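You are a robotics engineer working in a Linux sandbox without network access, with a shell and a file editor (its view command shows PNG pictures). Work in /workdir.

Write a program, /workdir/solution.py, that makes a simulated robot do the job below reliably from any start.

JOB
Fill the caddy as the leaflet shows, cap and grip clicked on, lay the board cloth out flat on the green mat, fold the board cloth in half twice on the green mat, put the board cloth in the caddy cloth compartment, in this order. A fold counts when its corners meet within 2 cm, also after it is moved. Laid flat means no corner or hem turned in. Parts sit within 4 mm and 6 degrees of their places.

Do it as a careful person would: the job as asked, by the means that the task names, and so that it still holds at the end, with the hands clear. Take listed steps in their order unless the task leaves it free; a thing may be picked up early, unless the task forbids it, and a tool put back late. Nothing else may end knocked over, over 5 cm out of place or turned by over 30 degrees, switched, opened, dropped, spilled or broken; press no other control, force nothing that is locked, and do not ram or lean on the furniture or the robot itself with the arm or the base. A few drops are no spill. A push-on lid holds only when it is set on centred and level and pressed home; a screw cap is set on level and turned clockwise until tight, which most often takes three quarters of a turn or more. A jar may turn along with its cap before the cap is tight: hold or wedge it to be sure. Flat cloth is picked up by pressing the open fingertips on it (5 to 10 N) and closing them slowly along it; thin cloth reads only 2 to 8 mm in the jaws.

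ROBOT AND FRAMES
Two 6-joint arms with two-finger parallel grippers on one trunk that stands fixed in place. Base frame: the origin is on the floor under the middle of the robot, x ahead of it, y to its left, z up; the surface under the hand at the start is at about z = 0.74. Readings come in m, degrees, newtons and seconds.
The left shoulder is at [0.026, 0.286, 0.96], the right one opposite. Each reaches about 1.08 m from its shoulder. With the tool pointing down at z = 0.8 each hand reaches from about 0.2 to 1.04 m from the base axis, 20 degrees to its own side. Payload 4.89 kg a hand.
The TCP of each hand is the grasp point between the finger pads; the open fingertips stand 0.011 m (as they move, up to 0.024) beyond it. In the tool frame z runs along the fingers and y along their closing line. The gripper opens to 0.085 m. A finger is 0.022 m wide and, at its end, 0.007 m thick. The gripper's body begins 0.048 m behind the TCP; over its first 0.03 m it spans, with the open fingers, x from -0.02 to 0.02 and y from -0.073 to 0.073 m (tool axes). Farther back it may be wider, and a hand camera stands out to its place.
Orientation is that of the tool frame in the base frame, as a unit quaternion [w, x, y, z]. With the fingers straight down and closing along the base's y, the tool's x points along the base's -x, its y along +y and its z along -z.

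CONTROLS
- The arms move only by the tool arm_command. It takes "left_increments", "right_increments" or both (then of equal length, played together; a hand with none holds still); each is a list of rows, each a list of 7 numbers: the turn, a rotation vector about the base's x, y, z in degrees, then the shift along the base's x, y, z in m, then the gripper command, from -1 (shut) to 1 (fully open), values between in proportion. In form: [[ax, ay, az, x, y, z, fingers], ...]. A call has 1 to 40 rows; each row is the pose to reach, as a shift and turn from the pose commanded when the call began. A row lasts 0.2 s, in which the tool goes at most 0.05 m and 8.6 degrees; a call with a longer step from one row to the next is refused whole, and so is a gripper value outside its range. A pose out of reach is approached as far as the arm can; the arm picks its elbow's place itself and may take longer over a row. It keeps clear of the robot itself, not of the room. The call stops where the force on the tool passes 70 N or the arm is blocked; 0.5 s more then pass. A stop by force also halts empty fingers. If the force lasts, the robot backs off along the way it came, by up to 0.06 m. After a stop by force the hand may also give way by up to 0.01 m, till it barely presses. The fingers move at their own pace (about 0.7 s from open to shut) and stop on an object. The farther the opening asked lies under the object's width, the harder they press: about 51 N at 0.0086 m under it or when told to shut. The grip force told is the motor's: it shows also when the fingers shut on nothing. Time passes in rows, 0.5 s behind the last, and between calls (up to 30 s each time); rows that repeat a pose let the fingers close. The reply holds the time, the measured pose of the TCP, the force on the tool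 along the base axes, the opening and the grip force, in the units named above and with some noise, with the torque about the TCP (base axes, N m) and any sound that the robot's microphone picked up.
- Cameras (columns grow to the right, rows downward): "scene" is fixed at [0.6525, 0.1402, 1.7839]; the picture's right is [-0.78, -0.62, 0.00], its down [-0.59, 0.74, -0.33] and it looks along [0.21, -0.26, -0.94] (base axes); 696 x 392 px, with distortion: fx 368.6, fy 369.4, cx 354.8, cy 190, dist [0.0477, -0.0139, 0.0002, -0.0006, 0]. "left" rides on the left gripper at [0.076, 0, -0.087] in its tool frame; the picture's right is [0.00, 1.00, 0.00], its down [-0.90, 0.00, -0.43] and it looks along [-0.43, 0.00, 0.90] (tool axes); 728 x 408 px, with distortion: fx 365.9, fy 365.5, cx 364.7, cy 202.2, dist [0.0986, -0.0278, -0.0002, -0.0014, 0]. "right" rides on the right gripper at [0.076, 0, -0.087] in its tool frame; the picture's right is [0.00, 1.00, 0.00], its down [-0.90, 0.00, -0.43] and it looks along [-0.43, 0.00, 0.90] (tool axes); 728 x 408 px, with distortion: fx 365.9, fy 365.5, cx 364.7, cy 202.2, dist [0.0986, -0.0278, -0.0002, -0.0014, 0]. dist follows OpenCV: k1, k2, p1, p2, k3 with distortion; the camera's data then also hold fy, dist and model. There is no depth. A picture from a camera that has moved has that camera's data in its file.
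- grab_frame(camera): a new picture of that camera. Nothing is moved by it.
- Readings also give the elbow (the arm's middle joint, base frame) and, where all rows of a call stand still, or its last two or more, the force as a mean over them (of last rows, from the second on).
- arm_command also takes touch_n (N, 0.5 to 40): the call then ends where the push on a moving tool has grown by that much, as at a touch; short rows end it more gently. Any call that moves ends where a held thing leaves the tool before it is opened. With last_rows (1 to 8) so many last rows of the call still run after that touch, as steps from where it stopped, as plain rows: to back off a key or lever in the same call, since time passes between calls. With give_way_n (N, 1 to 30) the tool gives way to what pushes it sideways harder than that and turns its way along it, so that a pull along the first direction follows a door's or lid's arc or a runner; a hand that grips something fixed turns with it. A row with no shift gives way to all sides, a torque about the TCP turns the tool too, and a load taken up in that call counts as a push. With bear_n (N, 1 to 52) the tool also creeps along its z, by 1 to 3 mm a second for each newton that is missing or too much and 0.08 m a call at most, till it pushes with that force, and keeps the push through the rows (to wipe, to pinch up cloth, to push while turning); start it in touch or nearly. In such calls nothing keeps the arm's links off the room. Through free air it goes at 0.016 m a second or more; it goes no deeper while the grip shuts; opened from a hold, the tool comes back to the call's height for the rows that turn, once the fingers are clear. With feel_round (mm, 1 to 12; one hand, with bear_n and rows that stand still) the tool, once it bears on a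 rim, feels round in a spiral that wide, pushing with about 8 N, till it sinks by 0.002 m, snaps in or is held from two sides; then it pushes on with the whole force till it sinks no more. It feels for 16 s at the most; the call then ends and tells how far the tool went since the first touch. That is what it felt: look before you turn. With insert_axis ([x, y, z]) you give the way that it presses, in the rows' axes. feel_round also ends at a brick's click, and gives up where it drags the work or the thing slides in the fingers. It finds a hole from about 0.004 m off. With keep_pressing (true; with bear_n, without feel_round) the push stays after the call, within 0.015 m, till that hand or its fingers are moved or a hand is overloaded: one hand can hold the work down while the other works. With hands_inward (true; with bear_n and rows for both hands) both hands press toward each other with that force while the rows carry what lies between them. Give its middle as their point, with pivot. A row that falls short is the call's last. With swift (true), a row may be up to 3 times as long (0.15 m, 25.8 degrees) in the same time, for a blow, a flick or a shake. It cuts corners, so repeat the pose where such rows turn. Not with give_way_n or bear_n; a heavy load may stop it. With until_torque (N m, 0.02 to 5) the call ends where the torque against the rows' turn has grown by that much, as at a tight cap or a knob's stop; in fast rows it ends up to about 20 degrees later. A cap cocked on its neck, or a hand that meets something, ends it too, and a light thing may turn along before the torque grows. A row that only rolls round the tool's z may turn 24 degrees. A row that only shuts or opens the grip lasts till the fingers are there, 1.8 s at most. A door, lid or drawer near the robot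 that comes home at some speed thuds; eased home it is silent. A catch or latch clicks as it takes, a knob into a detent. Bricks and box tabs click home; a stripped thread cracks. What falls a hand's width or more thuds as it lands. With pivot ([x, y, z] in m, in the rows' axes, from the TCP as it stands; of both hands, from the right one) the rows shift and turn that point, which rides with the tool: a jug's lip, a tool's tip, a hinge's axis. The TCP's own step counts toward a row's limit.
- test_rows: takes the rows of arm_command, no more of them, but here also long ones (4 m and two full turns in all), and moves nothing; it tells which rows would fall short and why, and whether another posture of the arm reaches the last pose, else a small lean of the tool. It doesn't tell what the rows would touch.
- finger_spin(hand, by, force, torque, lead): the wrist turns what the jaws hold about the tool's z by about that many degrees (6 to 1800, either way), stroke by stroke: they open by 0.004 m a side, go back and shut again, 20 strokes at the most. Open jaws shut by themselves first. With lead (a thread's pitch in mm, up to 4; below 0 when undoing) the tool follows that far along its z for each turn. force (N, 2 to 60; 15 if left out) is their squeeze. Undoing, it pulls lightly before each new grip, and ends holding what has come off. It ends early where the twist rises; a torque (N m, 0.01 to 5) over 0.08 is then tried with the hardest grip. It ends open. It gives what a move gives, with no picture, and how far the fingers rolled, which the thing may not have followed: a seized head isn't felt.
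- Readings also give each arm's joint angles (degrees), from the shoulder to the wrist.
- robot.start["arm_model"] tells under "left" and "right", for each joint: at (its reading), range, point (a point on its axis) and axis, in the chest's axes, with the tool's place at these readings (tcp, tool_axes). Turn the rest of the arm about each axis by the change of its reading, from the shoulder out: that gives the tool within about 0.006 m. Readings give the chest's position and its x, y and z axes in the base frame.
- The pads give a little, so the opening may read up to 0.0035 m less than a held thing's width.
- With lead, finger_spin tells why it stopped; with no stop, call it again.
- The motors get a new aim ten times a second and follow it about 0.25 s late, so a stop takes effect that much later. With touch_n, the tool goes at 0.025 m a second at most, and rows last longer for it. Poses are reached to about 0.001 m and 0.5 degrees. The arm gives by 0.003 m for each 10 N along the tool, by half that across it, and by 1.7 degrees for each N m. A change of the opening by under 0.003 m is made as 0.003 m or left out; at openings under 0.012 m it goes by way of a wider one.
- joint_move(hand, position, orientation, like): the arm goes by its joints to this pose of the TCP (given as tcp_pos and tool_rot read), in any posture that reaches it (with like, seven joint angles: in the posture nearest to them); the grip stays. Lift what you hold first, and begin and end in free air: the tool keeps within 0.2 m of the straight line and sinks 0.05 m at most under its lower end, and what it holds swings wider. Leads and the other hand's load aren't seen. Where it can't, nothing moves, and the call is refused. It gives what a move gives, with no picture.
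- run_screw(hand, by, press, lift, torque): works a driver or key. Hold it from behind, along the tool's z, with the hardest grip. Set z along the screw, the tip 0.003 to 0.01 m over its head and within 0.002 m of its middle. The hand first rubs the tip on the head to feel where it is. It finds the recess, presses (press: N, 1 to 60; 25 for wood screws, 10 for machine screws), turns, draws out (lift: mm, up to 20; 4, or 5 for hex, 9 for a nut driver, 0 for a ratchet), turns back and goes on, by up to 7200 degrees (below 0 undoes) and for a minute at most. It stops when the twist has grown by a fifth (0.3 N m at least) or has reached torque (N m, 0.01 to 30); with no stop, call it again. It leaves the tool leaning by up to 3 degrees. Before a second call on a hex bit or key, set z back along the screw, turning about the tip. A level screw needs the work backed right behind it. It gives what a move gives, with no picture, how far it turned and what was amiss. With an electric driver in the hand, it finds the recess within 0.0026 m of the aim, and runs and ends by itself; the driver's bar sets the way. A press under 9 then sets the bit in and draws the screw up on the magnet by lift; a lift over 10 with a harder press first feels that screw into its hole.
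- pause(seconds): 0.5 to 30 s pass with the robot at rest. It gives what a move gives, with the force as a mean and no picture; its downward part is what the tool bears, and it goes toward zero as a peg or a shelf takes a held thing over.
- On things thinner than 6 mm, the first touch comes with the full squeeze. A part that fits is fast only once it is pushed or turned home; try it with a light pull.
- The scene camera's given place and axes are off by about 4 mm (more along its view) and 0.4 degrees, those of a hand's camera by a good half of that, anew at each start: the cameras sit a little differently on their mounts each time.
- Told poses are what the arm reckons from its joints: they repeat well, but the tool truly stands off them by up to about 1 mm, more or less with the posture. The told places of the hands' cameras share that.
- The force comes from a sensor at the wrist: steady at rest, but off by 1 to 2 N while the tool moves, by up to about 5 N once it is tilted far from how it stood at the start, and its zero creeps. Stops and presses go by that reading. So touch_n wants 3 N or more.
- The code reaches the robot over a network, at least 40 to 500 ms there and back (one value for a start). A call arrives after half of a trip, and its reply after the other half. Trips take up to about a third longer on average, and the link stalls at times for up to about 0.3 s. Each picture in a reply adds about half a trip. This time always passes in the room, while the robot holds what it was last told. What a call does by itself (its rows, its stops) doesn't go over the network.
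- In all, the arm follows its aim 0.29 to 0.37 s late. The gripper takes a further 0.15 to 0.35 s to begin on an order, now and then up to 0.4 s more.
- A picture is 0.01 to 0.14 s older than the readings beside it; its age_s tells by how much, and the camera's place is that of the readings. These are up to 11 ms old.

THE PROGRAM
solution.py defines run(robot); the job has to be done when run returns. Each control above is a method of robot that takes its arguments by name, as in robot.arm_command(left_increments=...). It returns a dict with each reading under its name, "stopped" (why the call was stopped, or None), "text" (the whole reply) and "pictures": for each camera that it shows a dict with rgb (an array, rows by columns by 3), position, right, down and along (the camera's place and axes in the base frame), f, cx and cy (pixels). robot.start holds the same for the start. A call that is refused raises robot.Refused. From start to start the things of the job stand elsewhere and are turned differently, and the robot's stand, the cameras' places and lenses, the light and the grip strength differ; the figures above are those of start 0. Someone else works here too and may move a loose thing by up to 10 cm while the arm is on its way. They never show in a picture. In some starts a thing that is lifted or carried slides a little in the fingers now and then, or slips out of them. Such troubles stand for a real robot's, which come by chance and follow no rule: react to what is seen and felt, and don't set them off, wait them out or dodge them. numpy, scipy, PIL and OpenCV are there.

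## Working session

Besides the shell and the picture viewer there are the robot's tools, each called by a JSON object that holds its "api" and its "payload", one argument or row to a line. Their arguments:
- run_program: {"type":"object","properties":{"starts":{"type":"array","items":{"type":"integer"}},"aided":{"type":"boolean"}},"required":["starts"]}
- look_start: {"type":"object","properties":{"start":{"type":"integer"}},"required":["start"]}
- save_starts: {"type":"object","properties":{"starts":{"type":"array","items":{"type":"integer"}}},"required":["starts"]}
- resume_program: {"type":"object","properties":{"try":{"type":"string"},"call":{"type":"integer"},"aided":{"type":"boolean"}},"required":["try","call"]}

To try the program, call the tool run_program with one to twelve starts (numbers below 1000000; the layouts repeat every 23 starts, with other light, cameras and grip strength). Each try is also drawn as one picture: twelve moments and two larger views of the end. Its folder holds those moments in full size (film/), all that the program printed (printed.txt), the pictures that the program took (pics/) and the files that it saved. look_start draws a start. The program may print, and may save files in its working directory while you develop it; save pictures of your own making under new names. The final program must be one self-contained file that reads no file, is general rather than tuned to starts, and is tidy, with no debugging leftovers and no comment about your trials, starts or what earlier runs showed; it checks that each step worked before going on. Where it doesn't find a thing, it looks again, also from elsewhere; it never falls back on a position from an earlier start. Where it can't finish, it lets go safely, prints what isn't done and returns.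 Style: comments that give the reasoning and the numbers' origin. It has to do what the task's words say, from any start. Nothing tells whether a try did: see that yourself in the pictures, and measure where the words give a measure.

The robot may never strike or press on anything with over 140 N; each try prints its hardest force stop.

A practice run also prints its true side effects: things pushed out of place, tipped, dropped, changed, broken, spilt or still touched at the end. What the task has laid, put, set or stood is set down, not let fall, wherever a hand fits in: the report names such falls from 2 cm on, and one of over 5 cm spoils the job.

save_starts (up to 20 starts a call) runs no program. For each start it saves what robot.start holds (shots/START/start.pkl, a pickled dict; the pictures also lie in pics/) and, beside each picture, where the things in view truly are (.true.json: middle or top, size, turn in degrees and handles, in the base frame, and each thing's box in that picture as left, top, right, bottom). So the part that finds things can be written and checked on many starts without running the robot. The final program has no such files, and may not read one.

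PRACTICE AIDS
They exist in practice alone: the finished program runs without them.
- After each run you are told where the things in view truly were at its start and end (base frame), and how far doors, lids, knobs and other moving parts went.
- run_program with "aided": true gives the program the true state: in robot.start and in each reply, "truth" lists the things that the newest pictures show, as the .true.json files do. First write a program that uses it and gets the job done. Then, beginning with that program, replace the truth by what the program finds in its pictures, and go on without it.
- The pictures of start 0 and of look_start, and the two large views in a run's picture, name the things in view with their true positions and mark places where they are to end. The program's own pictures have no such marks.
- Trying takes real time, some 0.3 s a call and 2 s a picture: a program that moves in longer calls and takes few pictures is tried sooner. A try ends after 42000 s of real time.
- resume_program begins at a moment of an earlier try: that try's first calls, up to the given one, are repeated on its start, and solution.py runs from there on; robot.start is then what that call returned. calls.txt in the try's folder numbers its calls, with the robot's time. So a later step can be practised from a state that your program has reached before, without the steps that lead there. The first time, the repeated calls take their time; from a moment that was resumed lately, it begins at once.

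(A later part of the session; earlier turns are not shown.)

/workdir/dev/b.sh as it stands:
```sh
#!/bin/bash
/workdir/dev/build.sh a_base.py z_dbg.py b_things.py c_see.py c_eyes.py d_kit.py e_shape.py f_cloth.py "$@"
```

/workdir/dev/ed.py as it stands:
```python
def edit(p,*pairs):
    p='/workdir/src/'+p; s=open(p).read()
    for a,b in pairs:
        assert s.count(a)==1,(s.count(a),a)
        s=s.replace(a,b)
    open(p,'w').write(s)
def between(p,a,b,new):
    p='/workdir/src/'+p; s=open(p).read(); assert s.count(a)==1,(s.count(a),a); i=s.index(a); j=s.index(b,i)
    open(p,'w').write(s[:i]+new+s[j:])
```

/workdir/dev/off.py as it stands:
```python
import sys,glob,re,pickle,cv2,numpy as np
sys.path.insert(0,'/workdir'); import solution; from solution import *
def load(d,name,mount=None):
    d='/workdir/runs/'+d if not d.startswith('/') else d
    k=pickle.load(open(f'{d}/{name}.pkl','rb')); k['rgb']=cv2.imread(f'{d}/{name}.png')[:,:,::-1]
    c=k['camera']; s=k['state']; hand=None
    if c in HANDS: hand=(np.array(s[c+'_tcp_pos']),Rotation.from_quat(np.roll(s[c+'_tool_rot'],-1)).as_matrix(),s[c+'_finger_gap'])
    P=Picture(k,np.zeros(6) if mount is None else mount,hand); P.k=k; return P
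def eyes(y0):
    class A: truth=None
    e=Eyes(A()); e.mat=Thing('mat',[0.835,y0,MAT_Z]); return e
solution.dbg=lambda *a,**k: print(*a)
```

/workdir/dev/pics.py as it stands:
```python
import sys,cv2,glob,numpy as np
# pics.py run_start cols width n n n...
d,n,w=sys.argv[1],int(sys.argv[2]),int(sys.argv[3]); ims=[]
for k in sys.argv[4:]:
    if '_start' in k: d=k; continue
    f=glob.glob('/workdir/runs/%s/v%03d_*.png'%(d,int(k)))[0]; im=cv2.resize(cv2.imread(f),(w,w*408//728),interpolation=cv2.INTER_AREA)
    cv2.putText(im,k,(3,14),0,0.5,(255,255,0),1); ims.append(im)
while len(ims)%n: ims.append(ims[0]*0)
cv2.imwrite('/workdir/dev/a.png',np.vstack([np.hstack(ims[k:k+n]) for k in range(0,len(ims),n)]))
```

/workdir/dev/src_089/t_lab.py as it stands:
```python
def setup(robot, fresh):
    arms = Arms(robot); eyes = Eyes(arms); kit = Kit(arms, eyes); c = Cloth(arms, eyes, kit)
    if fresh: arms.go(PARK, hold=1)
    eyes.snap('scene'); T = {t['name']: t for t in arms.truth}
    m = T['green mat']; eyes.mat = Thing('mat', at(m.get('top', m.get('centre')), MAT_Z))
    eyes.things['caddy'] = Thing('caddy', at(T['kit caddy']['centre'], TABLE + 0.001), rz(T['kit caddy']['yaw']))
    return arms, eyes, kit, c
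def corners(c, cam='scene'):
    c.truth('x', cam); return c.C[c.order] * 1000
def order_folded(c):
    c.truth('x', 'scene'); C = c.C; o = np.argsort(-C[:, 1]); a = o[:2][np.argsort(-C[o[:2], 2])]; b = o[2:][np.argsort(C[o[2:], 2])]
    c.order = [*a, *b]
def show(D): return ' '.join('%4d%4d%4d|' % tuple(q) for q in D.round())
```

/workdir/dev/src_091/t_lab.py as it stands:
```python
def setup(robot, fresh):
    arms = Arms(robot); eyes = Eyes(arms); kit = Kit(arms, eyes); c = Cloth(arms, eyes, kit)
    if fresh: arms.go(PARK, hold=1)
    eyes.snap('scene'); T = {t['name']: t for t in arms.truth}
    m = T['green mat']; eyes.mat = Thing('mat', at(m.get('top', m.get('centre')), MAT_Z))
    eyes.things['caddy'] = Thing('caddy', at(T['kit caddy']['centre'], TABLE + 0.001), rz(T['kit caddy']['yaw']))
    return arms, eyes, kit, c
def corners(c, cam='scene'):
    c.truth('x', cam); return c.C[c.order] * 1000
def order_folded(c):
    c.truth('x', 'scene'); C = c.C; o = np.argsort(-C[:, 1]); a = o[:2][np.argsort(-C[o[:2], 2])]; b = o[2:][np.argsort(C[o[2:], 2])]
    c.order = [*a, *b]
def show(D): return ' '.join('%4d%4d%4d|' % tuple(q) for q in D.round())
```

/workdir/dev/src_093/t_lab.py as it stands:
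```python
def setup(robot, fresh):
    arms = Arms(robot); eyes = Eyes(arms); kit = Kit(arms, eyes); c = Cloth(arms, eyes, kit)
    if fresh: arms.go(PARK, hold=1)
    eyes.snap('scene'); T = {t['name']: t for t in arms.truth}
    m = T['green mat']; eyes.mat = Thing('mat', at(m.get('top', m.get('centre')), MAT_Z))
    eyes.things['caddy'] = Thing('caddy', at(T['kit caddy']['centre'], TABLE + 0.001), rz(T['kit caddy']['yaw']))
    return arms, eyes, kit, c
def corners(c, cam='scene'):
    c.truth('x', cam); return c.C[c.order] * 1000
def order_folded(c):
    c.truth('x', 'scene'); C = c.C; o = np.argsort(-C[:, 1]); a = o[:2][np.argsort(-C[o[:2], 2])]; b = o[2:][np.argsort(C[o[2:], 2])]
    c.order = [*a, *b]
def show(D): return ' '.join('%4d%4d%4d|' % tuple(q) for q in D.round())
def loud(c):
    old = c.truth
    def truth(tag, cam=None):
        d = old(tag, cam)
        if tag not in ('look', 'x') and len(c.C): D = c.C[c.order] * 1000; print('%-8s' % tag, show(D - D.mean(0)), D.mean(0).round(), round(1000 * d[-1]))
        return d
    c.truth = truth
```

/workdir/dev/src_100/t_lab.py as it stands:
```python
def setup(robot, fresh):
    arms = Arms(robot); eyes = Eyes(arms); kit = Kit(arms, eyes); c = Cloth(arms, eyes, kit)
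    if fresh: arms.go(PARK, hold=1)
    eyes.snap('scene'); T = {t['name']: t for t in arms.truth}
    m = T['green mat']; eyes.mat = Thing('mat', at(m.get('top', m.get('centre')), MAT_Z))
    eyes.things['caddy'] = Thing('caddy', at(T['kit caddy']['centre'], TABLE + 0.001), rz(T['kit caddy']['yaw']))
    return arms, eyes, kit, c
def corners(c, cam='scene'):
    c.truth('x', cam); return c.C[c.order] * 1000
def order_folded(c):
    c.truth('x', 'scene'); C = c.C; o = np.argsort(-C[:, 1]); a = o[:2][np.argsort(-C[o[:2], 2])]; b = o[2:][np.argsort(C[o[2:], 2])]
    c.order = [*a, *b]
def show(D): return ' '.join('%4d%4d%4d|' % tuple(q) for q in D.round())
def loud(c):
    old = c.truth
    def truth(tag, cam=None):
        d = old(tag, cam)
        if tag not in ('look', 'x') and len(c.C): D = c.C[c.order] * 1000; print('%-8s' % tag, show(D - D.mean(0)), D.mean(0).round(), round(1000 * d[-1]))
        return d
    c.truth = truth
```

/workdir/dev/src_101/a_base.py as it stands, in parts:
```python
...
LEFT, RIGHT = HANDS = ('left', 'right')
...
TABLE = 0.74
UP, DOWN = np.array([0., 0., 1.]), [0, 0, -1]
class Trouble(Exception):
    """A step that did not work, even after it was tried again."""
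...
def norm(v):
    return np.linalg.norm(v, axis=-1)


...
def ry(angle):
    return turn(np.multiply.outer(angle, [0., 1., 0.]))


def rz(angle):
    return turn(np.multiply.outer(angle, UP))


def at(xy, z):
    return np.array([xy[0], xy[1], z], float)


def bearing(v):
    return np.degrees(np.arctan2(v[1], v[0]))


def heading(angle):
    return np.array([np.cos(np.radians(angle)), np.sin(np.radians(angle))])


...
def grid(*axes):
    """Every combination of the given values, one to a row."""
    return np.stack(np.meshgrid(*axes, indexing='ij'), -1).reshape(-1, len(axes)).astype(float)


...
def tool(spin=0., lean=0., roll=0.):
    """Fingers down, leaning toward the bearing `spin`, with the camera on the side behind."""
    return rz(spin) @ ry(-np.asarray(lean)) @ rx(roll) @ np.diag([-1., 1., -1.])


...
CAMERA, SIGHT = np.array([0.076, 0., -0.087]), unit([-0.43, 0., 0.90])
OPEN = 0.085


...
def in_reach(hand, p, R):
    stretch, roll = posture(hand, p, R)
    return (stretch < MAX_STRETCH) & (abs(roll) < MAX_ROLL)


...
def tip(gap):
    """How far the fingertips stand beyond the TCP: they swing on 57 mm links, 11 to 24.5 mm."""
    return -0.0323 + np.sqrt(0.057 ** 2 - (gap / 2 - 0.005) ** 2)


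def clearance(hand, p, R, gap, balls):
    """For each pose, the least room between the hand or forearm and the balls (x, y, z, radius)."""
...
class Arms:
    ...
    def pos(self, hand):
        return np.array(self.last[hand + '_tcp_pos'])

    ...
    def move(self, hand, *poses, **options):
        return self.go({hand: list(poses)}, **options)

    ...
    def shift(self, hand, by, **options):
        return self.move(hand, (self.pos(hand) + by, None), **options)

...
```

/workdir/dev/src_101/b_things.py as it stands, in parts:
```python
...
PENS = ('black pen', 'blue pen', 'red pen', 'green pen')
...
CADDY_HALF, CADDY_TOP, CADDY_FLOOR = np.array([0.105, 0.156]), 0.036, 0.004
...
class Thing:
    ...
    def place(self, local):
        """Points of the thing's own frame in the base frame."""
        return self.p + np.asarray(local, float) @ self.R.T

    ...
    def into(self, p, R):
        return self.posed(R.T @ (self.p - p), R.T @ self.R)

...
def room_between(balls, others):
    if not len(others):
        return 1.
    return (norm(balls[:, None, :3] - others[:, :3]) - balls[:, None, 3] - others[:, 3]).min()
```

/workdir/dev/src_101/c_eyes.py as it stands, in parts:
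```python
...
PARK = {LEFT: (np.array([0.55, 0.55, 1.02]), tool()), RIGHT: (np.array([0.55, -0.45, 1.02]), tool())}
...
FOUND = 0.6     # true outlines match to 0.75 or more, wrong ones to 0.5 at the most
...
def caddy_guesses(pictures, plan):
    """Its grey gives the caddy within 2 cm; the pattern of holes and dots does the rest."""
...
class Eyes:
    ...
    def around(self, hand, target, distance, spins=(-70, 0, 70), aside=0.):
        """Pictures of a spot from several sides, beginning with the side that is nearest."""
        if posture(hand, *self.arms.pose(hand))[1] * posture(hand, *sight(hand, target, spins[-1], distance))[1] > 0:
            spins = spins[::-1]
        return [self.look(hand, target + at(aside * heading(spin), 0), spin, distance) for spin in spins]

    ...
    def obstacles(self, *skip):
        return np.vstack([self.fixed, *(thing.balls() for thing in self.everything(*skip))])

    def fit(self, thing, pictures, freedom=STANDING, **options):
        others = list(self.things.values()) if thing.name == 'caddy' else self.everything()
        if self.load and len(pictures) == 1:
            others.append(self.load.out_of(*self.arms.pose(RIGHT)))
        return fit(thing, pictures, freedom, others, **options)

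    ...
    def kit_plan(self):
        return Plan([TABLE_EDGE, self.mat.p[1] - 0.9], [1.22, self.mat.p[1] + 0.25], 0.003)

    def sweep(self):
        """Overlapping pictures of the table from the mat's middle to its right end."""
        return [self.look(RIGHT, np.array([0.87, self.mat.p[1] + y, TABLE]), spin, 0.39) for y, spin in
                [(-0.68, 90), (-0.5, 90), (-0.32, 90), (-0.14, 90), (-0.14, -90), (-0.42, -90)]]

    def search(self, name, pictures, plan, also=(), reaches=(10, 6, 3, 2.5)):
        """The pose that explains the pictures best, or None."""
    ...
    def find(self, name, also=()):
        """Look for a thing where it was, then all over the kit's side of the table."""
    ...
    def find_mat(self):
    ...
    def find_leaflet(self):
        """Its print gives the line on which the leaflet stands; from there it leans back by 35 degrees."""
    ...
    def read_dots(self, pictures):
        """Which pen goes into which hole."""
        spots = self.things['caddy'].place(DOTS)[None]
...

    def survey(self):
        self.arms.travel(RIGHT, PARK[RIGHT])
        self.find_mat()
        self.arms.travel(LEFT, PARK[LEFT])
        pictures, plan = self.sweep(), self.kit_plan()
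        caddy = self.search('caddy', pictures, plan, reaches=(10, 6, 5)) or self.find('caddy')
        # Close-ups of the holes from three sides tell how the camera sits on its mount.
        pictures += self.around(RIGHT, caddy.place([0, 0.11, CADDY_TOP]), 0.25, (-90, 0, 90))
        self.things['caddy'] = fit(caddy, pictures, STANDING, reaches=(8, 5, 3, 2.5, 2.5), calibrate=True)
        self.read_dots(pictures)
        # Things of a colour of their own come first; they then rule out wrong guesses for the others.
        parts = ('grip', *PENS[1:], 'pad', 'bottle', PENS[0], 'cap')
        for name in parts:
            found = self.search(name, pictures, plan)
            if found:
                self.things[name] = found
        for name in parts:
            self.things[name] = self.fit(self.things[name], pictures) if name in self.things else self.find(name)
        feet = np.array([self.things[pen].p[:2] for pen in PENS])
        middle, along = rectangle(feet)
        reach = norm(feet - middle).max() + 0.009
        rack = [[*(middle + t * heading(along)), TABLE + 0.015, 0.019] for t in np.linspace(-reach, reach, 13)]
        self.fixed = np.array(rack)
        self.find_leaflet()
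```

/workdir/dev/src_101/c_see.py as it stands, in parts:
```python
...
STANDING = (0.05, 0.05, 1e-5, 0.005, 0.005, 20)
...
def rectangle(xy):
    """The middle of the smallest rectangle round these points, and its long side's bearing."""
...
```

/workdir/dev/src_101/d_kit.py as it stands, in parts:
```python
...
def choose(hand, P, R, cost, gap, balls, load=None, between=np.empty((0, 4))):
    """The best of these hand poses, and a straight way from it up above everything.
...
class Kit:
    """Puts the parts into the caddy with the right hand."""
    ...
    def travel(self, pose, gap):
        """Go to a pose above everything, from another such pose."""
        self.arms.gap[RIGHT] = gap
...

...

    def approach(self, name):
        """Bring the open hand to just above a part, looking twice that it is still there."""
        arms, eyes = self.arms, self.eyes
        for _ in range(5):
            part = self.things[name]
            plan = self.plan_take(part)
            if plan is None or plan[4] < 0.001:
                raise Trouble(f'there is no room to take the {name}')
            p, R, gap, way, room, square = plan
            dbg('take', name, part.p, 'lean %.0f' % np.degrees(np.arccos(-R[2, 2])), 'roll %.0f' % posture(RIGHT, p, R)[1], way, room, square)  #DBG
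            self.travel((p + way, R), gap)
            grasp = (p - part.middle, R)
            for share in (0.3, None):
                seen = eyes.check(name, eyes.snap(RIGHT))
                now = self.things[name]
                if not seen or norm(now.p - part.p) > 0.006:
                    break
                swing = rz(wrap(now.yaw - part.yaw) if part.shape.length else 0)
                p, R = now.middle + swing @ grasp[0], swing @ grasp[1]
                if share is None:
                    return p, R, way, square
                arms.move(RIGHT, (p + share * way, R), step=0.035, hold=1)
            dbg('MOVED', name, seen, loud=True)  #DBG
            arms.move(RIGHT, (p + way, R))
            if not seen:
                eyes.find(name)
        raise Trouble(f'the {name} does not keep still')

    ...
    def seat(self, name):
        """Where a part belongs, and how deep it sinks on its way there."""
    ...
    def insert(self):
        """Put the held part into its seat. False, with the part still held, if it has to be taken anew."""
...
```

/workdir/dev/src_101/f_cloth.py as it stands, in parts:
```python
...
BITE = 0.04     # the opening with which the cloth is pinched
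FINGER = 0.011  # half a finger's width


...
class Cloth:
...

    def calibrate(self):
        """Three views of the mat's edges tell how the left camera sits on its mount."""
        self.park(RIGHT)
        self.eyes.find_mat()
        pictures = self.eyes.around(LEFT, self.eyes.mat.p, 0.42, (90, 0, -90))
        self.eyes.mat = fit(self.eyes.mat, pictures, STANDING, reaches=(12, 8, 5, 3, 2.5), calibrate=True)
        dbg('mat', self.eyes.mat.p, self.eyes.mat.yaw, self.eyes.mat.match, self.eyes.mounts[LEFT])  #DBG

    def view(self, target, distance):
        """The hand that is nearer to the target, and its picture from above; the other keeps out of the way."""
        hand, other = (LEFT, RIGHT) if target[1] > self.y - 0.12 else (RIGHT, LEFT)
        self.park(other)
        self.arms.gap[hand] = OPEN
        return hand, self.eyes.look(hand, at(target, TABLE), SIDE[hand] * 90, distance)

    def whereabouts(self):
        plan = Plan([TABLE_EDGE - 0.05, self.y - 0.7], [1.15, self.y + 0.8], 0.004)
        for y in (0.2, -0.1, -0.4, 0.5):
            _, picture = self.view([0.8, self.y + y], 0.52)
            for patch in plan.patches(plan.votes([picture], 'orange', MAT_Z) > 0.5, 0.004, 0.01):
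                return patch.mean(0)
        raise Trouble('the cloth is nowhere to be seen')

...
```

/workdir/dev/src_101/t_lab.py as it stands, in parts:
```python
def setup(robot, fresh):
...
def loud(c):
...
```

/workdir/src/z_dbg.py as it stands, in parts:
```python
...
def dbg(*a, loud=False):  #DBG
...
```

```bash
cd /workdir; sed -n 330,546p src/d_kit.py
```

```text
            aside = -0.04 * caddy.R[:, 1] if eyes.load.shape.length else 0   # a box would hide the holes
            self.carry((p + way + aside, R), hold=1)
            picture = eyes.snap(RIGHT)
            self.check_load(picture)
            if not eyes.check('caddy', picture):
                eyes.find('caddy')
            elif norm(self.things['caddy'].p - caddy.p) < 0.006:
                # A second look from close by leaves the least of the camera's error.
                goal, depth = self.seat(name)
                above = min((R for R in self.turned_like(goal, R)), key=lambda Q: norm(turn_of(Q @ R.T)))
                p, R = goal.p - above @ eyes.load.p, above
                self.carry((p + way, R), (p + (depth + 0.025) * UP, R), step=0.03, hold=1)
                if eyes.check('caddy', eyes.snap(RIGHT)) and norm(self.seat(name)[0].p - goal.p) < 0.004:
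                    return R, way
                self.carry((p + way, R))
                eyes.find('caddy')
            dbg('MOVED caddy', loud=True)  #DBG
        raise Trouble('the caddy does not keep still')

    def insert(self):
        """Put the held part into its seat. False, with the part still held, if it has to be taken anew."""
        arms, name = self.arms, self.eyes.load.name
        over = self.hover()
        if over is None:
            return False
        (R, way), (goal, depth) = over, self.seat(name)
        p = goal.p - R @ self.eyes.load.p

        def high():
            return arms.pos(RIGHT)[2] - p[2]

        arms.heard = ''
        self.carry((p + (depth + 0.012) * UP, R), step=0.02)
        self.carry((p - 0.004 * UP, R), touch_n=4, hold=1)
        dbg('  touch', name, arms.pos(RIGHT) - p, arms.force(RIGHT))  #DBG
        if name == 'pad':
            if high() > 0.0035:
                self.tap_round(p, R, high())
        elif high() > min(depth - 0.004, 0.007):    # it stands on a rim
            for width in (3, 7):
                arms.send({RIGHT: [arms.pose(RIGHT)] * 3}, bear_n=8, feel_round=width, insert_axis=DOWN)
                dbg('  felt', name, width, arms.pos(RIGHT) - p, arms.force(RIGHT), arms.opening(RIGHT), loud=width > 3)  #DBG
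                if high() < (0.0075 if name in UNDER else 0.014):   # the rest it sinks when let go
                    break
            else:   # it has come askew in the jaws
                self.carry((arms.pos(RIGHT) + 0.02 * UP, R), (p + way, R), step=0.03)
                return False
        if name in UNDER:
            arms.grip({RIGHT: 0}, hold=1)   # the hardest grip, or the jaws slide down the part
            self.press()
            dbg('  CLICK', name, self.snapped(), arms.pos(RIGHT) - p, loud=not self.snapped())  #DBG
        else:
            arms.shift(RIGHT, arms.force(RIGHT) * 0.0003)   # the arm gives 0.3 mm a newton
        self.let_go(way)
        self.things[name] = goal
        return True

    def tap_round(self, p, R, high):
        """Try the pad a little to each side until it sinks; felt round, it would drag the caddy.

        The recess is 5 mm deep and leaves it 1 to 1.2 mm a side.
        """
        sides = grid([0, -1, 1], [0, -1, 1])[[1, 2, 3, 6, 4, 5, 7, 8]]
        for side in [*(0.0015 * sides), *(0.003 * sides[:4]), (0, 0)]:
            q = p + self.things['caddy'].R @ at(side, 0)
            self.carry((at(self.arms.pos(RIGHT), p[2] + high + 0.003), R), (q + (high + 0.003) * UP, R))
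            self.carry((q - 0.004 * UP, R), touch_n=4, hold=1)
            dbg('  tap', side, self.arms.pos(RIGHT) - p, loud=True)  #DBG
            if self.arms.pos(RIGHT)[2] - p[2] < high - 0.0025:
                break

    def turned_like(self, goal, R):
        """The hand's orientations near R that hold the load as its goal lies."""
        load = self.eyes.load
        return goal.R @ rz([0, 180]) @ load.R.T if load.shape.length else [R]

    def in_place(self, name):
        """Whether a part sits in its seat; from then on the caddy carries it."""
        part, goal, caddy = self.things[name], self.seat(name)[0], self.things['caddy']
        askew = abs(wrap(part.yaw - goal.yaw, 180)) if part.shape.length else 0
        # All but the pad are held to a millimetre by their holes, if they are in them at all.
        if abs(part.p - goal.p).max() > (0.003 if name == 'pad' else 0.007):
            return False
        if part.R[2, 2] < np.cos(np.radians(5)) or askew > 5:
            return False
        if name in UNDER and not self.snapped():
            dbg('NO SNAP', name, loud=True)  #DBG
            self.press_on_top(name)
            if not self.snapped():
                return False
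        del self.things[name]
        caddy.contents = (*caddy.contents, goal.into(caddy.p, caddy.R))
        return True

    def fit(self, name):
        eyes = self.eyes
        self.arms.heard = ''
        for _ in range(7):
            try:
                if not (self.take(name) and self.insert()):
                    self.set_down()
                    continue
                picture = eyes.snap(RIGHT)
                if eyes.check(name, picture, if_hidden=False) and eyes.check('caddy', picture) and self.in_place(name):
                    return
                dbg('NOT IN PLACE', name, loud=True)  #DBG
            except Slipped:
                dbg('SLIPPED', name, self.arms.last['time'], self.arms.pos(RIGHT), loud=True)  #DBG
                self.rise()
            except Trouble as trouble:
                print(f'Looking again, because {trouble}.')
                self.unload()
            self.see_caddy()    # feeling for a hole may have dragged it
            eyes.find(name, also=[self.seat(name)[0]])
            dbg('   found', name, self.things[name].p, self.things[name].R[2, 2], loud=True)  #DBG
            if self.in_place(name):
                return
        raise Trouble(f'the {name} is not in its place')

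    # ---- the caddy

    def slide_caddy(self, stops):
        """Hold the compartment's wall and slide the caddy through these (x, y, yaw)."""
        arms, eyes, caddy = self.arms, self.eyes, self.things['caddy']
        holds = [(caddy.place([x, y, 0.037]), spin) for x, y, spin in
                 [(-0.1025, -0.02, 90), (0.1025, -0.02, 90), (-0.1025, -0.09, 90), (0.1025, -0.09, 90),
                  (0, -0.1535, 0)]]
        P = np.array([p for p, _ in holds for _ in range(14)])
        R = np.array([tool(caddy.yaw + spin + flip, lean) for _, spin in holds
                      for flip in (0, 180) for lean in (0, -10, 10, -20, 20, -30, 30)])
        cost = 100 * (1 + R[:, 2, 2]) + 30 * norm(P - caddy.p)
        poses, start = [], np.array([*caddy.p[:2], caddy.yaw])
        for stop in stops:
            stop = np.array([*stop[:2], start[2] + wrap(stop[2] - start[2])])
            count = int(max(norm(stop[:2] - start[:2]) / 0.02, abs(stop[2] - start[2]) / 6)) + 1
            poses += [start + (stop - start) * k / count for k in range(1, count + 1)]
            start = stop
        moved = [(at(s, caddy.p[2]) + (P - caddy.p) @ rz(s[2] - caddy.yaw).T, rz(s[2] - caddy.yaw) @ R)
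                 for s in poses]
        rolls = np.array([posture(RIGHT, *pose)[1] for pose in [(P, R), *moved]])
        fine = np.all([in_reach(RIGHT, *pose) for pose in moved], 0) & (abs(np.diff(rolls, axis=0)).max(0) < 90)
        found = fine.any() and choose(RIGHT, P[fine], R[fine], cost[fine], 0.03, eyes.obstacles('caddy'))
        if not found:
            raise Trouble('there is no hold on the caddy')
        k, way = np.flatnonzero(fine)[found[0]], found[1]
        self.travel((P[k] + way, R[k]), 0.03)
        arms.move(RIGHT, (P[k] + 0.03 * UP, R[k]), step=0.035)
        held = arms.move(RIGHT, (P[k], R[k]), touch_n=6)
        if held:
            arms.grip({RIGHT: 0}, rows=2, hold=2)
            dbg('wall', arms.opening(RIGHT), arms.force(RIGHT), arms.pos(RIGHT) - P[k])  #DBG
            # The wall is 5 mm thick, and pulls sideways only if it is not where it was seen.
            held = 0.002 < arms.opening(RIGHT) < 0.007
        if held:
            arms.send({RIGHT: [(p[k], r[k]) for p, r in moved + moved[-1:]]})
            dbg('slid', arms.force(RIGHT), arms.torque(RIGHT))  #DBG
            self.things['caddy'] = caddy.into(P[k], R[k]).out_of(*arms.pose(RIGHT))
        arms.grip({RIGHT: 0.03}, hold=1)
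        p = arms.pos(RIGHT)
        arms.move(RIGHT, (p + 0.03 * UP, None), (p + [-0.02, 0, 0.155], None))
        self.see_caddy()

    def see_caddy(self):
        """Look at the block from the compartment's side, where the pens hide least of it."""
        caddy = self.things['caddy']
        self.arms.gap[RIGHT] = OPEN
        picture = self.eyes.look(RIGHT, caddy.place([0, 0.12, CADDY_TOP]), np.clip(wrap(caddy.yaw + 90), -90, 90), 0.3)
        if not self.eyes.check('caddy', picture):
            self.eyes.find('caddy')

    def draw_caddy_near(self):
        """Slide the caddy, past the loose parts, until an upright hand reaches its block."""
        caddy = self.things['caddy']
        others = self.eyes.obstacles('caddy', *(thing.name for thing in caddy.contents))
        now = min(room_between(caddy.balls(), others), 0.012) - 0.002
        best = None
        for by in grid(np.arange(-0.16, 0.01, 0.02), np.arange(-0.1, 0.11, 0.02), [0]):
            far = [norm((caddy.place(spot) + by - BASE[RIGHT])[:2]) - limit for spot, limit in
                   [(RECESS, 0.87), (BOTTLE_HOLE, 0.87), (PEN_HOLES[0], 0.935), (PEN_HOLES[3], 0.935)]]
            cost = norm(by) + 10 * max(0, *far)
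            # Its middle stays well on the table.
            if caddy.p[0] + by[0] > 0.7 and (best is None or cost < best[0]) and all(
                    room_between(caddy.balls() + [*(by * share), 0], others) > now
                    for share in (0.25, 0.5, 0.75, 1)):
                best = (cost, by)
        if best and norm(best[1]) > 0.005:
            self.slide_caddy([(*(caddy.p + best[1])[:2], caddy.yaw)])

    def fill(self):
        self.draw_caddy_near()
        order = ['pad', 'grip', 'bottle', 'cap', *self.eyes.dots]
        while order:
            name = order[0]
            plan = self.plan_take(self.things[name])
            if plan is None or plan[4] < 0.004:
                # Pens that box a part in have to go first.
                name = min((pen for pen in order if pen in PENS), default=name,
                           key=lambda pen: norm(self.things[pen].p - self.things[name].p))
                dbg('boxed in', order[0], loud=True)  #DBG
            self.fit(name)
            order.remove(name)

    def park_caddy(self):
        """Slide the caddy off the mat and turn its compartment toward the robot."""
        y = self.eyes.mat.p[1]
        # Any farther right than -0.3, the left hand would not reach into the compartment.
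        goal, free = (0.755, max(y - 0.4, -0.3), -90), (0.73, y - 0.365)     # there it can turn without touching
        for _ in range(5):
            caddy = self.things['caddy']
            off = wrap(goal[2] - caddy.yaw)
            if norm(caddy.p[:2] - goal[:2]) < 0.008 and abs(off) < 2.5:
                return
            yaw = caddy.yaw + np.clip(off, -100, 100)   # the wrist cannot follow a half turn
            stops = [(free[0], caddy.p[1], caddy.yaw), (*free, caddy.yaw), (*free, yaw)] if abs(off) > 6 else [
                (goal[0], caddy.p[1], yaw)]
            self.slide_caddy(stops + [goal] * int(abs(off) <= 100))
        raise Trouble('the caddy is not off the mat')
```

```bash
cd /workdir; cat runs/101_start149/printed.txt | head -30; grep -n "SLIPPED" -B8 -A25 runs/101_start149/log.txt | cut -c1-170 | tail -60; ls runs/101_start149/*.png | tail -3
```

```text
SLIPPED pad 64.1000 [ 0.769  -0.3926  0.9174]
   found pad [ 0.7611 -0.4403  0.74  ] 1.0000
  tap [ 0.     -0.0015] [0.0001 0.0008 0.007 ]
  tap [0.     0.0015] [-0.0009 -0.0012  0.0028]
SLIPPED cap 195.2000 [ 0.9508 -0.1616  0.9274]
   found cap [ 0.8734 -0.2565  0.7516] 0.0010
Looking again, because there is no room to take the cap.
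   found cap [ 0.8733 -0.2565  0.7519] 0.0022
Looking again, because there is no room to take the cap.
   found cap [ 0.8732 -0.2563  0.7524] -0.0013
Looking again, because there is no room to take the cap.
   found cap [ 0.8733 -0.2563  0.752 ] -0.0001
Looking again, because there is no room to take the cap.
   found cap [ 0.8734 -0.2564  0.7517] 0.0013
Looking again, because there is no room to take the cap.
   found cap [ 0.8733 -0.2564  0.7519] -0.0001
Looking again, because there is no room to take the cap.
   found cap [ 0.8733 -0.2564  0.7522] -0.0000
Not done: filling the caddy, because the cap is not in its place.
35-  pic v014_right 69.4000
36-  check caddy match 1.00 views 9.00 [0.1 0.2 0. ] -0.0
37-    audit caddy err [ 0.3  0.8 -1. ] tilt 1 yaw 0.3 
38-  pic v015_right 72.3000
39-  pic v016_right 75.9000
40-  pic v017_right 79.4000
41-  search pad ['0.97/2.8', '0.11/2.0'] [ 0.7611 -0.4403  0.74  ] 1.0000
42-    audit pad err [0.1 0.7 0.5] tilt 0 yaw 0.3 
43-   found pad [ 0.7611 -0.4403  0.74  ] 1.0000
44-take pad [ 0.7611 -0.4403  0.74  ] lean 0 roll -70 [0.   0.   0.15] 0.0305 True
45-  pic v018_right 85.6000
46-  check pad match 1.00 views 1.00 [ 0.4 -0.1  0. ] -0.0
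47-    audit pad err [0.5 0.6 0.5] tilt 0 yaw 0.2 
48-  pic v019_right 87.3000
49-  check pad match 1.00 views 1.00 [ 0.3 -0.5  0. ] -0.0
50-    audit pad err [0.7 0.  0.5] tilt 0 yaw 0.2 
51-  at [ 0.0004 -0.0002 -0.0005] [0.4 0.2 0.5]
52-  held 0.0473 45.6000 [0.32 0.13 0.44] [ 0.0003 -0.0002 -0.0003]
53-put pad [ 0.7971 -0.2133  0.7998] roll -18 [0.    0.    0.118]
54-  pic v020_right 97.3000
55-  load pad match 1.00 views 0.42 [0.1 0.4 0.4]
56-    inhand pad err [0.8 0.  0.4] tilt 1 yaw 0.3 
57-  check caddy match 1.00 views 8.00 [ 0.3 -0.  -0. ] -0.1
58-    audit caddy err [ 0.7  0.8 -1. ] tilt 1 yaw 0.2 
59-  pic v021_right 99.5000
--
122-    audit cap err [ 0.1  0.7 -0. ] tilt 0  
123-  pic v034_right 188.1000
124-  check cap match 1.00 views 1.00 [-0.  -0.1 -0. ] 3.9
125-    audit cap err [ 0.1  0.6 -0. ] tilt 0  
126-  at [ 0.001  -0.0003  0.0001] [ 0.7  0.1 -0.5]
127-  held 0.0248 44.5000 [ 0.76 -0.07 -0.23] [ 0.001  -0.0004  0.0002]
128-   ! 195.2000 heard: thud
129-   ! 195.2000 stopped in row 7 (right hand): the held thing left the tool; the commanded pose is now the measured one
130:SLIPPED cap 195.2000 [ 0.9508 -0.1616  0.9274]
131-  pic v035_right 202.3000
132-  check caddy match 1.00 views 8.00 [ 0.   0.2 -0. ] 0.1
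133-    audit caddy err [ 0.3 -0.1 -1. ] tilt 1 yaw 0.4 
134-  pic v036_right 204.8000
135-  pic v037_right 208.3000
136-  pic v038_right 211.9000
137-  search cap ['0.98/1.5', '0.62/1.5', '0.30/2.0', '0.21/2.0'] [ 0.8749 -0.2866  0.7513] -0.0005
138-  pic v039_right 214.1000
139-  pic v040_right 217.6000
140-  pic v041_right 221.1000
141-  pic v042_right 225.0000
142-  pic v043_right 227.9000
143-  search cap ['0.89/4.8', '0.89/4.8', '0.60/4.8', '0.41/0.9'] [ 0.8752 -0.2861  0.7517] -0.0008
144-  round [[-0.0, -0.0, -0.01, 0.04, -0.0], [0.02, -0.0, -0.0, -0.0, 0.07]]
145-    audit cap err [ 0.3  0.6 -0.4] tilt 90  
146-   found cap [ 0.8734 -0.2565  0.7516] 0.0010
147-  pic v044_right 235.2000
148-  check caddy match 1.00 views 8.00 [ 0.3 -0.1 -0. ] -0.1
149-    audit caddy err [ 0.6 -0.2 -1. ] tilt 1 yaw 0.3 
150-  pic v045_right 237.6000
151-  pic v046_right 241.1000
152-  pic v047_right 244.6000
153-  search cap ['0.88/3.0', '0.71/3.0', '0.57/0.5', '0.43/0.6'] [ 0.8753 -0.2862  0.7521] 0.0012
154-  pic v048_right 246.2000
155-  pic v049_right 249.7000
runs/101_start149/v095_right.png
runs/101_start149/v096_right.png
runs/101_start149/v097_right.png
```

```bash
cd /workdir; python3 dev/pics.py 101_start149 2 600 40 41 42 44; grep -n "227.9\|228\.\|229\." runs/101_start149/calls.txt | head -3 | cut -c1-150
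```

```text
132:132 227.9 s arm_command
133:133 228.0 s grab_frame
134:134 229.7 s arm_command
```

View /workdir/dev/a.png

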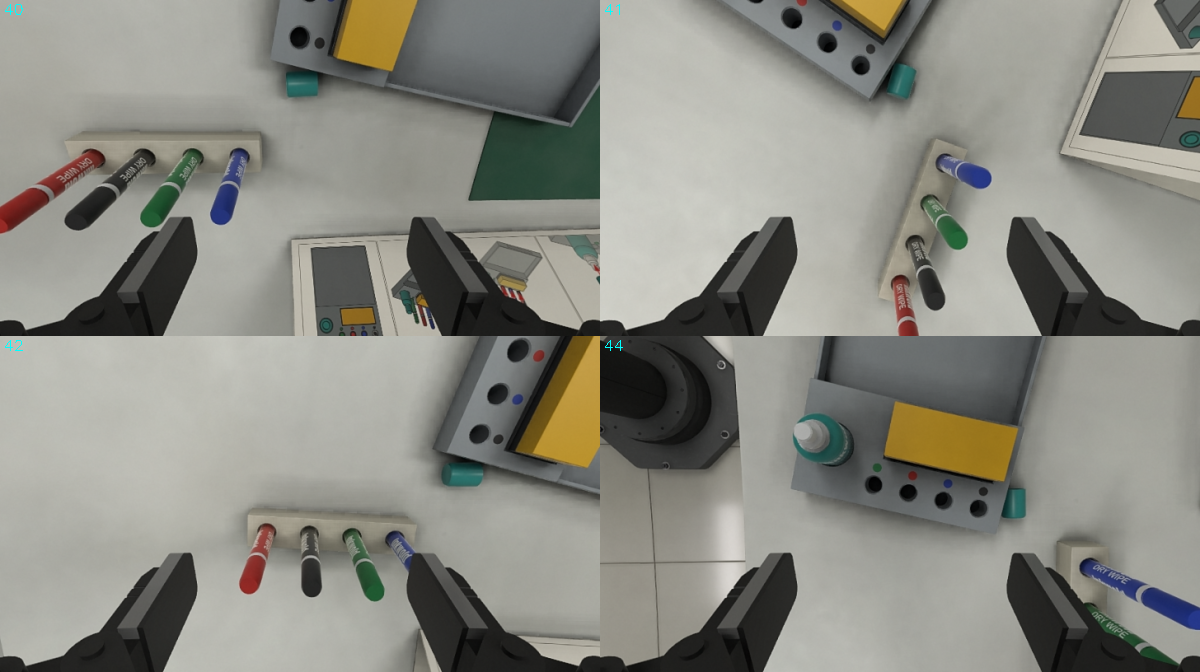

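```bash
cd /workdir; cat src/t_res.py; cat dev/ed.py; cat > /tmp/e.py <<'E'
import sys; sys.path.insert(0,'/workdir/dev')
from ed import *
between('c_eyes.py', "    def survey(self):", "        self.read_dots(pictures)", '''    def calibrate(self):
        """Views of the caddy's holes from all sides tell where it is, and how the camera sits on its mount."""
        for _ in range(3):
            pictures = self.sweep()
            for guess in caddy_guesses(pictures, self.kit_plan()):
                self.mounts[RIGHT][:] = 0
                caddy = fit(guess, pictures, STANDING, reaches=(10, 8, 6, 5), calibrate=True)
                if caddy.match >= FOUND:
                    pictures += self.around(RIGHT, caddy.place([0, 0.11, CADDY_TOP]), 0.25, (-90, 0, 90))
                    self.things['caddy'] = fit(caddy, pictures, STANDING, reaches=(8, 5, 3, 2.5, 2.5), calibrate=True)
                    dbg('calibrated', caddy.match, self.things['caddy'].match, self.mounts[RIGHT])  #DBG
                    if self.things['caddy'].match >= 0.8:   # less, if it was moved between the pictures
                        return pictures
                    break
        raise Trouble('the caddy is nowhere to be seen')

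    def survey(self):
        self.arms.travel(RIGHT, PARK[RIGHT])
        self.find_mat()
        self.arms.travel(LEFT, PARK[LEFT])
        pictures, plan = self.calibrate(), self.kit_plan()
''')
edit('d_kit.py', ("""            if plan is None or plan[4] < 0.001:
                raise Trouble(f'there is no room to take the {name}')
""", """            if plan is None or plan[4] < 0.001:
                if part.lying or part.shape.length:
                    self.draw_out(part)
                raise Trouble(f'there was no room to take the {name}')
"""), ("""    def approach(self, name):
""", '''    def draw_out(self, part):
        """Press lightly on a part that lies against something, and draw it away from there."""
        arms, balls = self.arms, self.eyes.obstacles(part.name)
        away = max(part.across, -part.across, key=lambda way: room_between(part.balls() + [*(0.015 * way), 0], balls)
                   + room_between(part.balls() + [*(0.03 * way), 0], balls))
        top = at(part.middle, part.place(part.shape.outline)[:, 2].max())
        flip, roll, ahead = grid([0, 180], np.arange(-40, 41, 5), np.arange(-0.008, 0.007, 0.002)).T
        R = np.array([tool(bearing(away) + a, 0, b) for a, b in zip(flip, roll)])
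        P = top + ahead[:, None] * away - tip(0) * R[:, :, 2]
        found = choose(RIGHT, P, R, abs(roll) + 10000 * ahead, 0, balls)
        if found and found[2] > 0:
            k, way, _ = found
            dbg('DRAW OUT', away, roll[k], ahead[k], found, loud=True)  #DBG
            self.travel((P[k] + way, R[k]), 0)
            arms.move(RIGHT, (P[k] + 0.015 * UP, R[k]), step=0.03)
            arms.move(RIGHT, (P[k] - 0.006 * UP, R[k]), touch_n=3)
            # What rolls goes half as far as the fingers, and has to stay under their 22 mm.
            arms.shift(RIGHT, 2 * (0.009 - ahead[k]) * away, step=0.003, hold=3, bear_n=4, insert_axis=DOWN)
            arms.move(RIGHT, (arms.pos(RIGHT) + 0.02 * UP, None), (arms.pos(RIGHT) + way, None), step=0.03)

    def approach(self, name):
'''))
E
python3 /tmp/e.py; grep -h "pic v010_right" -A3 runs/101_start149/log.txt | head; grep -n "def rise" -A10 src/d_kit.py | head -3
```

```text
def run(robot):
    arms = Arms(robot); eyes = Eyes(arms); kit = Kit(arms, eyes)
    try:
        arms.go(PARK, hold=1); eyes.find_mat(eyes.snap('scene'))
        t = [t for t in arms.truth if t['name'] == 'kit caddy'][0]
        eyes.things['caddy'] = Thing('caddy', at(t['centre'], TABLE + 0.001), rz(t['yaw']))
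        Cloth(arms, eyes, kit).put_away()
        print('DONE')
    except Trouble as e:
        print('TROUBLE', e)
    arms.go(PARK)
def edit(p,*pairs):
    p='/workdir/src/'+p; s=open(p).read()
    for a,b in pairs:
        assert s.count(a)==1,(s.count(a),a)
        s=s.replace(a,b)
    open(p,'w').write(s)
def between(p,a,b,new):
    p='/workdir/src/'+p; s=open(p).read(); assert s.count(a)==1,(s.count(a),a); i=s.index(a); j=s.index(b,i)
    open(p,'w').write(s[:i]+new+s[j:])
  pic v010_right 40.8000
  search grip ['1.00/2.3'] [ 1.0653 -0.375   0.74  ] 1.0000
  search blue pen ['1.00/2.1', '0.21/3.9', '0.17/3.9', '0.12/5.6'] [ 0.9449 -0.3356  0.745 ] 1.0000
  search red pen ['1.00/2.9', '0.13/2.0', '0.13/2.9', '0.11/2.6'] [ 0.9451 -0.4734  0.745 ] 1.0000
86:    def rise(self):
87-        """Open a little, and go straight up until the hand is above everything."""
88-        arms = self.arms
```

```bash
cd /workdir; cat > src/t_k.py <<'E'
def run(robot):
    arms, eyes, kit, c = setup(robot, False)
    eyes.dots = ['black pen', 'blue pen', 'red pen', 'green pen']
    caddy = eyes.things['caddy']
    for name in ('pad', 'grip', 'bottle'):
        caddy.contents = (*caddy.contents, kit.seat(name)[0].into(caddy.p, caddy.R))
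    pictures = eyes.sweep() + eyes.around(RIGHT, caddy.place([0, 0.11, CADDY_TOP]), 0.3, (-90, 0, 90))
    eyes.things['caddy'] = fit(caddy, pictures, STANDING, reaches=(10, 8, 5, 3, 2.5, 2.5), calibrate=True)
    for name in (*PENS[1:], PENS[0], 'cap'): eyes.things[name] = eyes.search(name, pictures, eyes.kit_plan())
    feet = np.array([eyes.things[pen].p[:2] for pen in PENS]); middle, along = rectangle(feet); reach = norm(feet - middle).max() + 0.009
    eyes.fixed = np.array([[*(middle + t * heading(along)), TABLE + 0.015, 0.019] for t in np.linspace(-reach, reach, 13)])
    eyes.find_leaflet(); eyes.find('cap')
    kit.fit('cap'); print('ok', arms.last['time'])
E
dev/b.sh t_lab.py t_k.py
```

```text
2420 ../solution.py
```

{"api": "resume_program", "payload": {
  "try": "101_start149",
  "call": 133,
  "aided": true
}}

```text
start 149: the program crashed; ended at 519 s after 178 calls; force stops 0; side effects: none; picture: runs/102_start149/film.png
truly, at the start (base frame, m): kit caddy middle [0.781, -0.127, 0.76], turned 167.0 degrees; kit pen middle [0.945, -0.428, 0.812], turned -90.0 degrees; kit pen middle [0.945, -0.336, 0.812], turned -90.0 degrees; kit pen middle [0.945, -0.474, 0.812], turned -90.0 degrees; kit pen middle [0.945, -0.382, 0.812], turned -90.0 degrees; cleaner bottle middle [0.87, -0.523, 0.798], turned -34.0 degrees; eraser pad middle [0.756, -0.466, 0.751], turned 89.0 degrees; spray cap middle [0.966, -0.162, 0.755], turned -58.0 degrees; eraser grip middle [1.066, -0.376, 0.751], turned -135.0 degrees; board cloth middle [0.834, 0.303, 0.76], its own corners [[0.743, 0.262, 0.743], [0.836, 0.3, 0.741], [0.885, 0.395, 0.749], [0.846, 0.228, 0.743]], 23% lying open; green mat top [0.835, 0.108, 0.742], turned -90.0 degrees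; caddy cloth compartment top [0.793, -0.076, 0.746], turned 167.0 degrees
truly, at the end (base frame, m): kit caddy middle [0.781, -0.126, 0.76], turned 167.0 degrees; kit pen middle [0.945, -0.428, 0.812], turned -90.0 degrees; kit pen middle [0.945, -0.336, 0.812], turned -90.0 degrees; kit pen middle [0.945, -0.474, 0.812], turned -90.0 degrees; kit pen middle [0.945, -0.382, 0.812], turned -90.0 degrees; cleaner bottle middle [0.686, -0.212, 0.804], turned -9.0 degrees; eraser pad middle [0.797, -0.213, 0.783], turned 167.0 degrees; spray cap middle [0.874, -0.272, 0.752], turned -177.0 degrees; eraser grip middle [0.797, -0.213, 0.798], turned 168.0 degrees; board cloth middle [0.834, 0.303, 0.76], its own corners [[0.743, 0.262, 0.743], [0.836, 0.3, 0.741], [0.885, 0.395, 0.749], [0.846, 0.228, 0.743]], 23% lying open; green mat top [0.835, 0.108, 0.742], turned -90.0 degrees; caddy cloth compartment top [0.793, -0.076, 0.746], turned 167.0 degrees; leaflet middle [1.163, -0.07, 0.873], turned -89.0 degrees
Looking again, because there was no room to take the cap.
   found cap [ 0.8732 -0.2564  0.752 ] 0.0001
Looking again, because there was no room to take the cap.
   found cap [ 0.8732 -0.2564  0.7524] -0.0036
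Looking again, because there was no room to take the cap.
   found cap [ 0.8733 -0.2564  0.752 ] -0.0012
Looking again, because there was no room to take the cap.
   found cap [ 0.8732 -0.2565  0.7522] -0.0004
Looking again, because there was no room to take the cap.
   found cap [ 0.8732 -0.2564  0.7521] 0.0000
Looking again, because there was no room to take the cap.
   found cap [ 0.8733 -0.2564  0.7519] 0.0013
Looking again, because there was no room to take the cap.
   found cap [ 0.8732 -0.2564  0.7518] 0.0020
Traceback (most recent call last):
  File "solution.py", line 2418, in run
    kit.fit('cap'); print('ok', arms.last['time'])
    ~~~~~~~^^^^^^^
  File "solution.py", line 1475, in fit
    raise Trouble(f'the {name} is not in its place')
<run_path>.Trouble: the cap is not in its place
```

```bash
cd /workdir; cat > /tmp/t.py <<'E'
import sys; sys.path.insert(0,'/workdir/dev')
from off import *
e=eyes(0.108); kit=Kit(None,e)
e.things['caddy']=caddy=Thing('caddy',[0.781,-0.126,0.741],rz(167))
for name in ('pad', 'grip', 'bottle'): caddy.contents = (*caddy.contents, kit.seat(name)[0].into(caddy.p, caddy.R))
for n,y in zip(PENS,(-0.428,-0.336,-0.474,-0.382)): e.things[n]=Thing(n,[0.945,y,0.745])
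R=rz(-87)@ry(90); part=Thing('cap',[0.8732,-0.2564,0.752],R)
balls=e.obstacles('cap')
print([[room_between(part.balls() + [*(d * way), 0], balls) for d in (0,0.015,0.03)] for way in (part.across,-part.across)], part.across)
away=part.across
top = at(part.middle, part.place(part.shape.outline)[:, 2].max())
flip, roll, ahead = grid([0, 180], np.arange(-40, 41, 10), np.arange(-0.008, 0.007, 0.002)).T
R = np.array([tool(bearing(away) + a, 0, b) for a, b in zip(flip, roll)])
P = top + ahead[:, None] * away - tip(0) * R[:, :, 2]
print((clearance(RIGHT,P,R,0,balls)*1000).round().reshape(18,-1)); print(in_reach(RIGHT,P,R).reshape(18,-1)[:,0])
E
python3 /tmp/t.py
```

```text
[[np.float64(0.006464997725375798), np.float64(0.02050011073861575), np.float64(0.033859550679614825)], [np.float64(0.006464997725375798), np.float64(-0.005989132873434194), np.float64(-0.011215673919154949)]] [ 0.9986  0.0523 -0.    ]
[[-9. -9. -8. -6. -4. -2.  0.  2.]
 [-7. -5. -3. -1.  1.  2.  3.  5.]
 [-3. -2. -1.  0.  2.  4.  6.  8.]
 [-3. -1.  1.  3.  5.  7.  8. 10.]
 [-3. -1.  1.  3.  5.  7.  9. 10.]
 [-3. -1.  1.  3.  5.  7.  9. 10.]
 [-3. -1.  1.  3.  5.  5.  4.  3.]
 [-3. -1.  1.  3.  4.  2. -0. -2.]
 [-3. -1.  1.  3.  2.  0. -1. -3.]
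 [-8. -8. -8. -8. -8. -8. -8. -8.]
 [-8. -8. -8. -8. -8. -8. -8. -8.]
 [-3. -3. -3. -3. -3. -3. -3. -3.]
 [-3. -1.  1.  3.  5.  7.  9. 10.]
 [-3. -1.  1.  3.  5.  7.  9. 10.]
 [-3. -1.  1.  3.  5.  7.  8. 10.]
 [-3. -2. -1.  0.  2.  4.  6.  8.]
 [-7. -5. -3. -1.  1.  2.  3.  5.]
 [-9. -9. -8. -6. -4. -2.  0.  2.]]
[ True  True  True  True  True  True  True  True  True  True  True  True False False False False  True  True]
```

```bash
cd /workdir; cat > /tmp/e.py <<'E'
import sys; sys.path.insert(0,'/workdir/dev')
from ed import *
between('d_kit.py', "        top = at(part.middle, part.place", "    def approach(self, name):", '''        ahead = max(FINGER + 0.002 - part.shape.width / 2, -0.006)
        R = np.array([tool(bearing(away) + flip, 0, roll) for flip, roll in grid([0, 180], range(-40, 41, 5))])
        P = at(part.middle + ahead * away, part.place(part.shape.outline)[:, 2].max()) - tip(0) * R[:, :, 2]
        found = choose(RIGHT, P, R, 100 * R[:, 2, 2], 0, balls)
        if found and found[2] > 0:
            k, way, _ = found
            dbg('DRAW OUT', away, ahead, found, loud=True)  #DBG
            self.travel((P[k] + way, R[k]), 0)
            arms.move(RIGHT, (P[k] + 0.015 * UP, R[k]), step=0.03)
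            arms.move(RIGHT, (P[k] - 0.006 * UP, R[k]), touch_n=3)
            # What rolls goes half as far as the fingers, and has to stay under them.
            arms.shift(RIGHT, 2 * (FINGER - 0.002 - ahead) * away, step=0.003, hold=3, bear_n=4, insert_axis=DOWN)
            arms.move(RIGHT, (arms.pos(RIGHT) + 0.02 * UP, None), (arms.pos(RIGHT) + way, None), step=0.03)

''')
edit('f_cloth.py', ("FINGER = 0.011  # half a finger's width\n", ""))
edit('a_base.py', ("OPEN = 0.085\n", "OPEN, FINGER = 0.085, 0.011     # the widest opening, and half a finger's width\n"))
E
python3 /tmp/e.py; dev/b.sh t_lab.py t_k.py
```

```text
2418 ../solution.py
```

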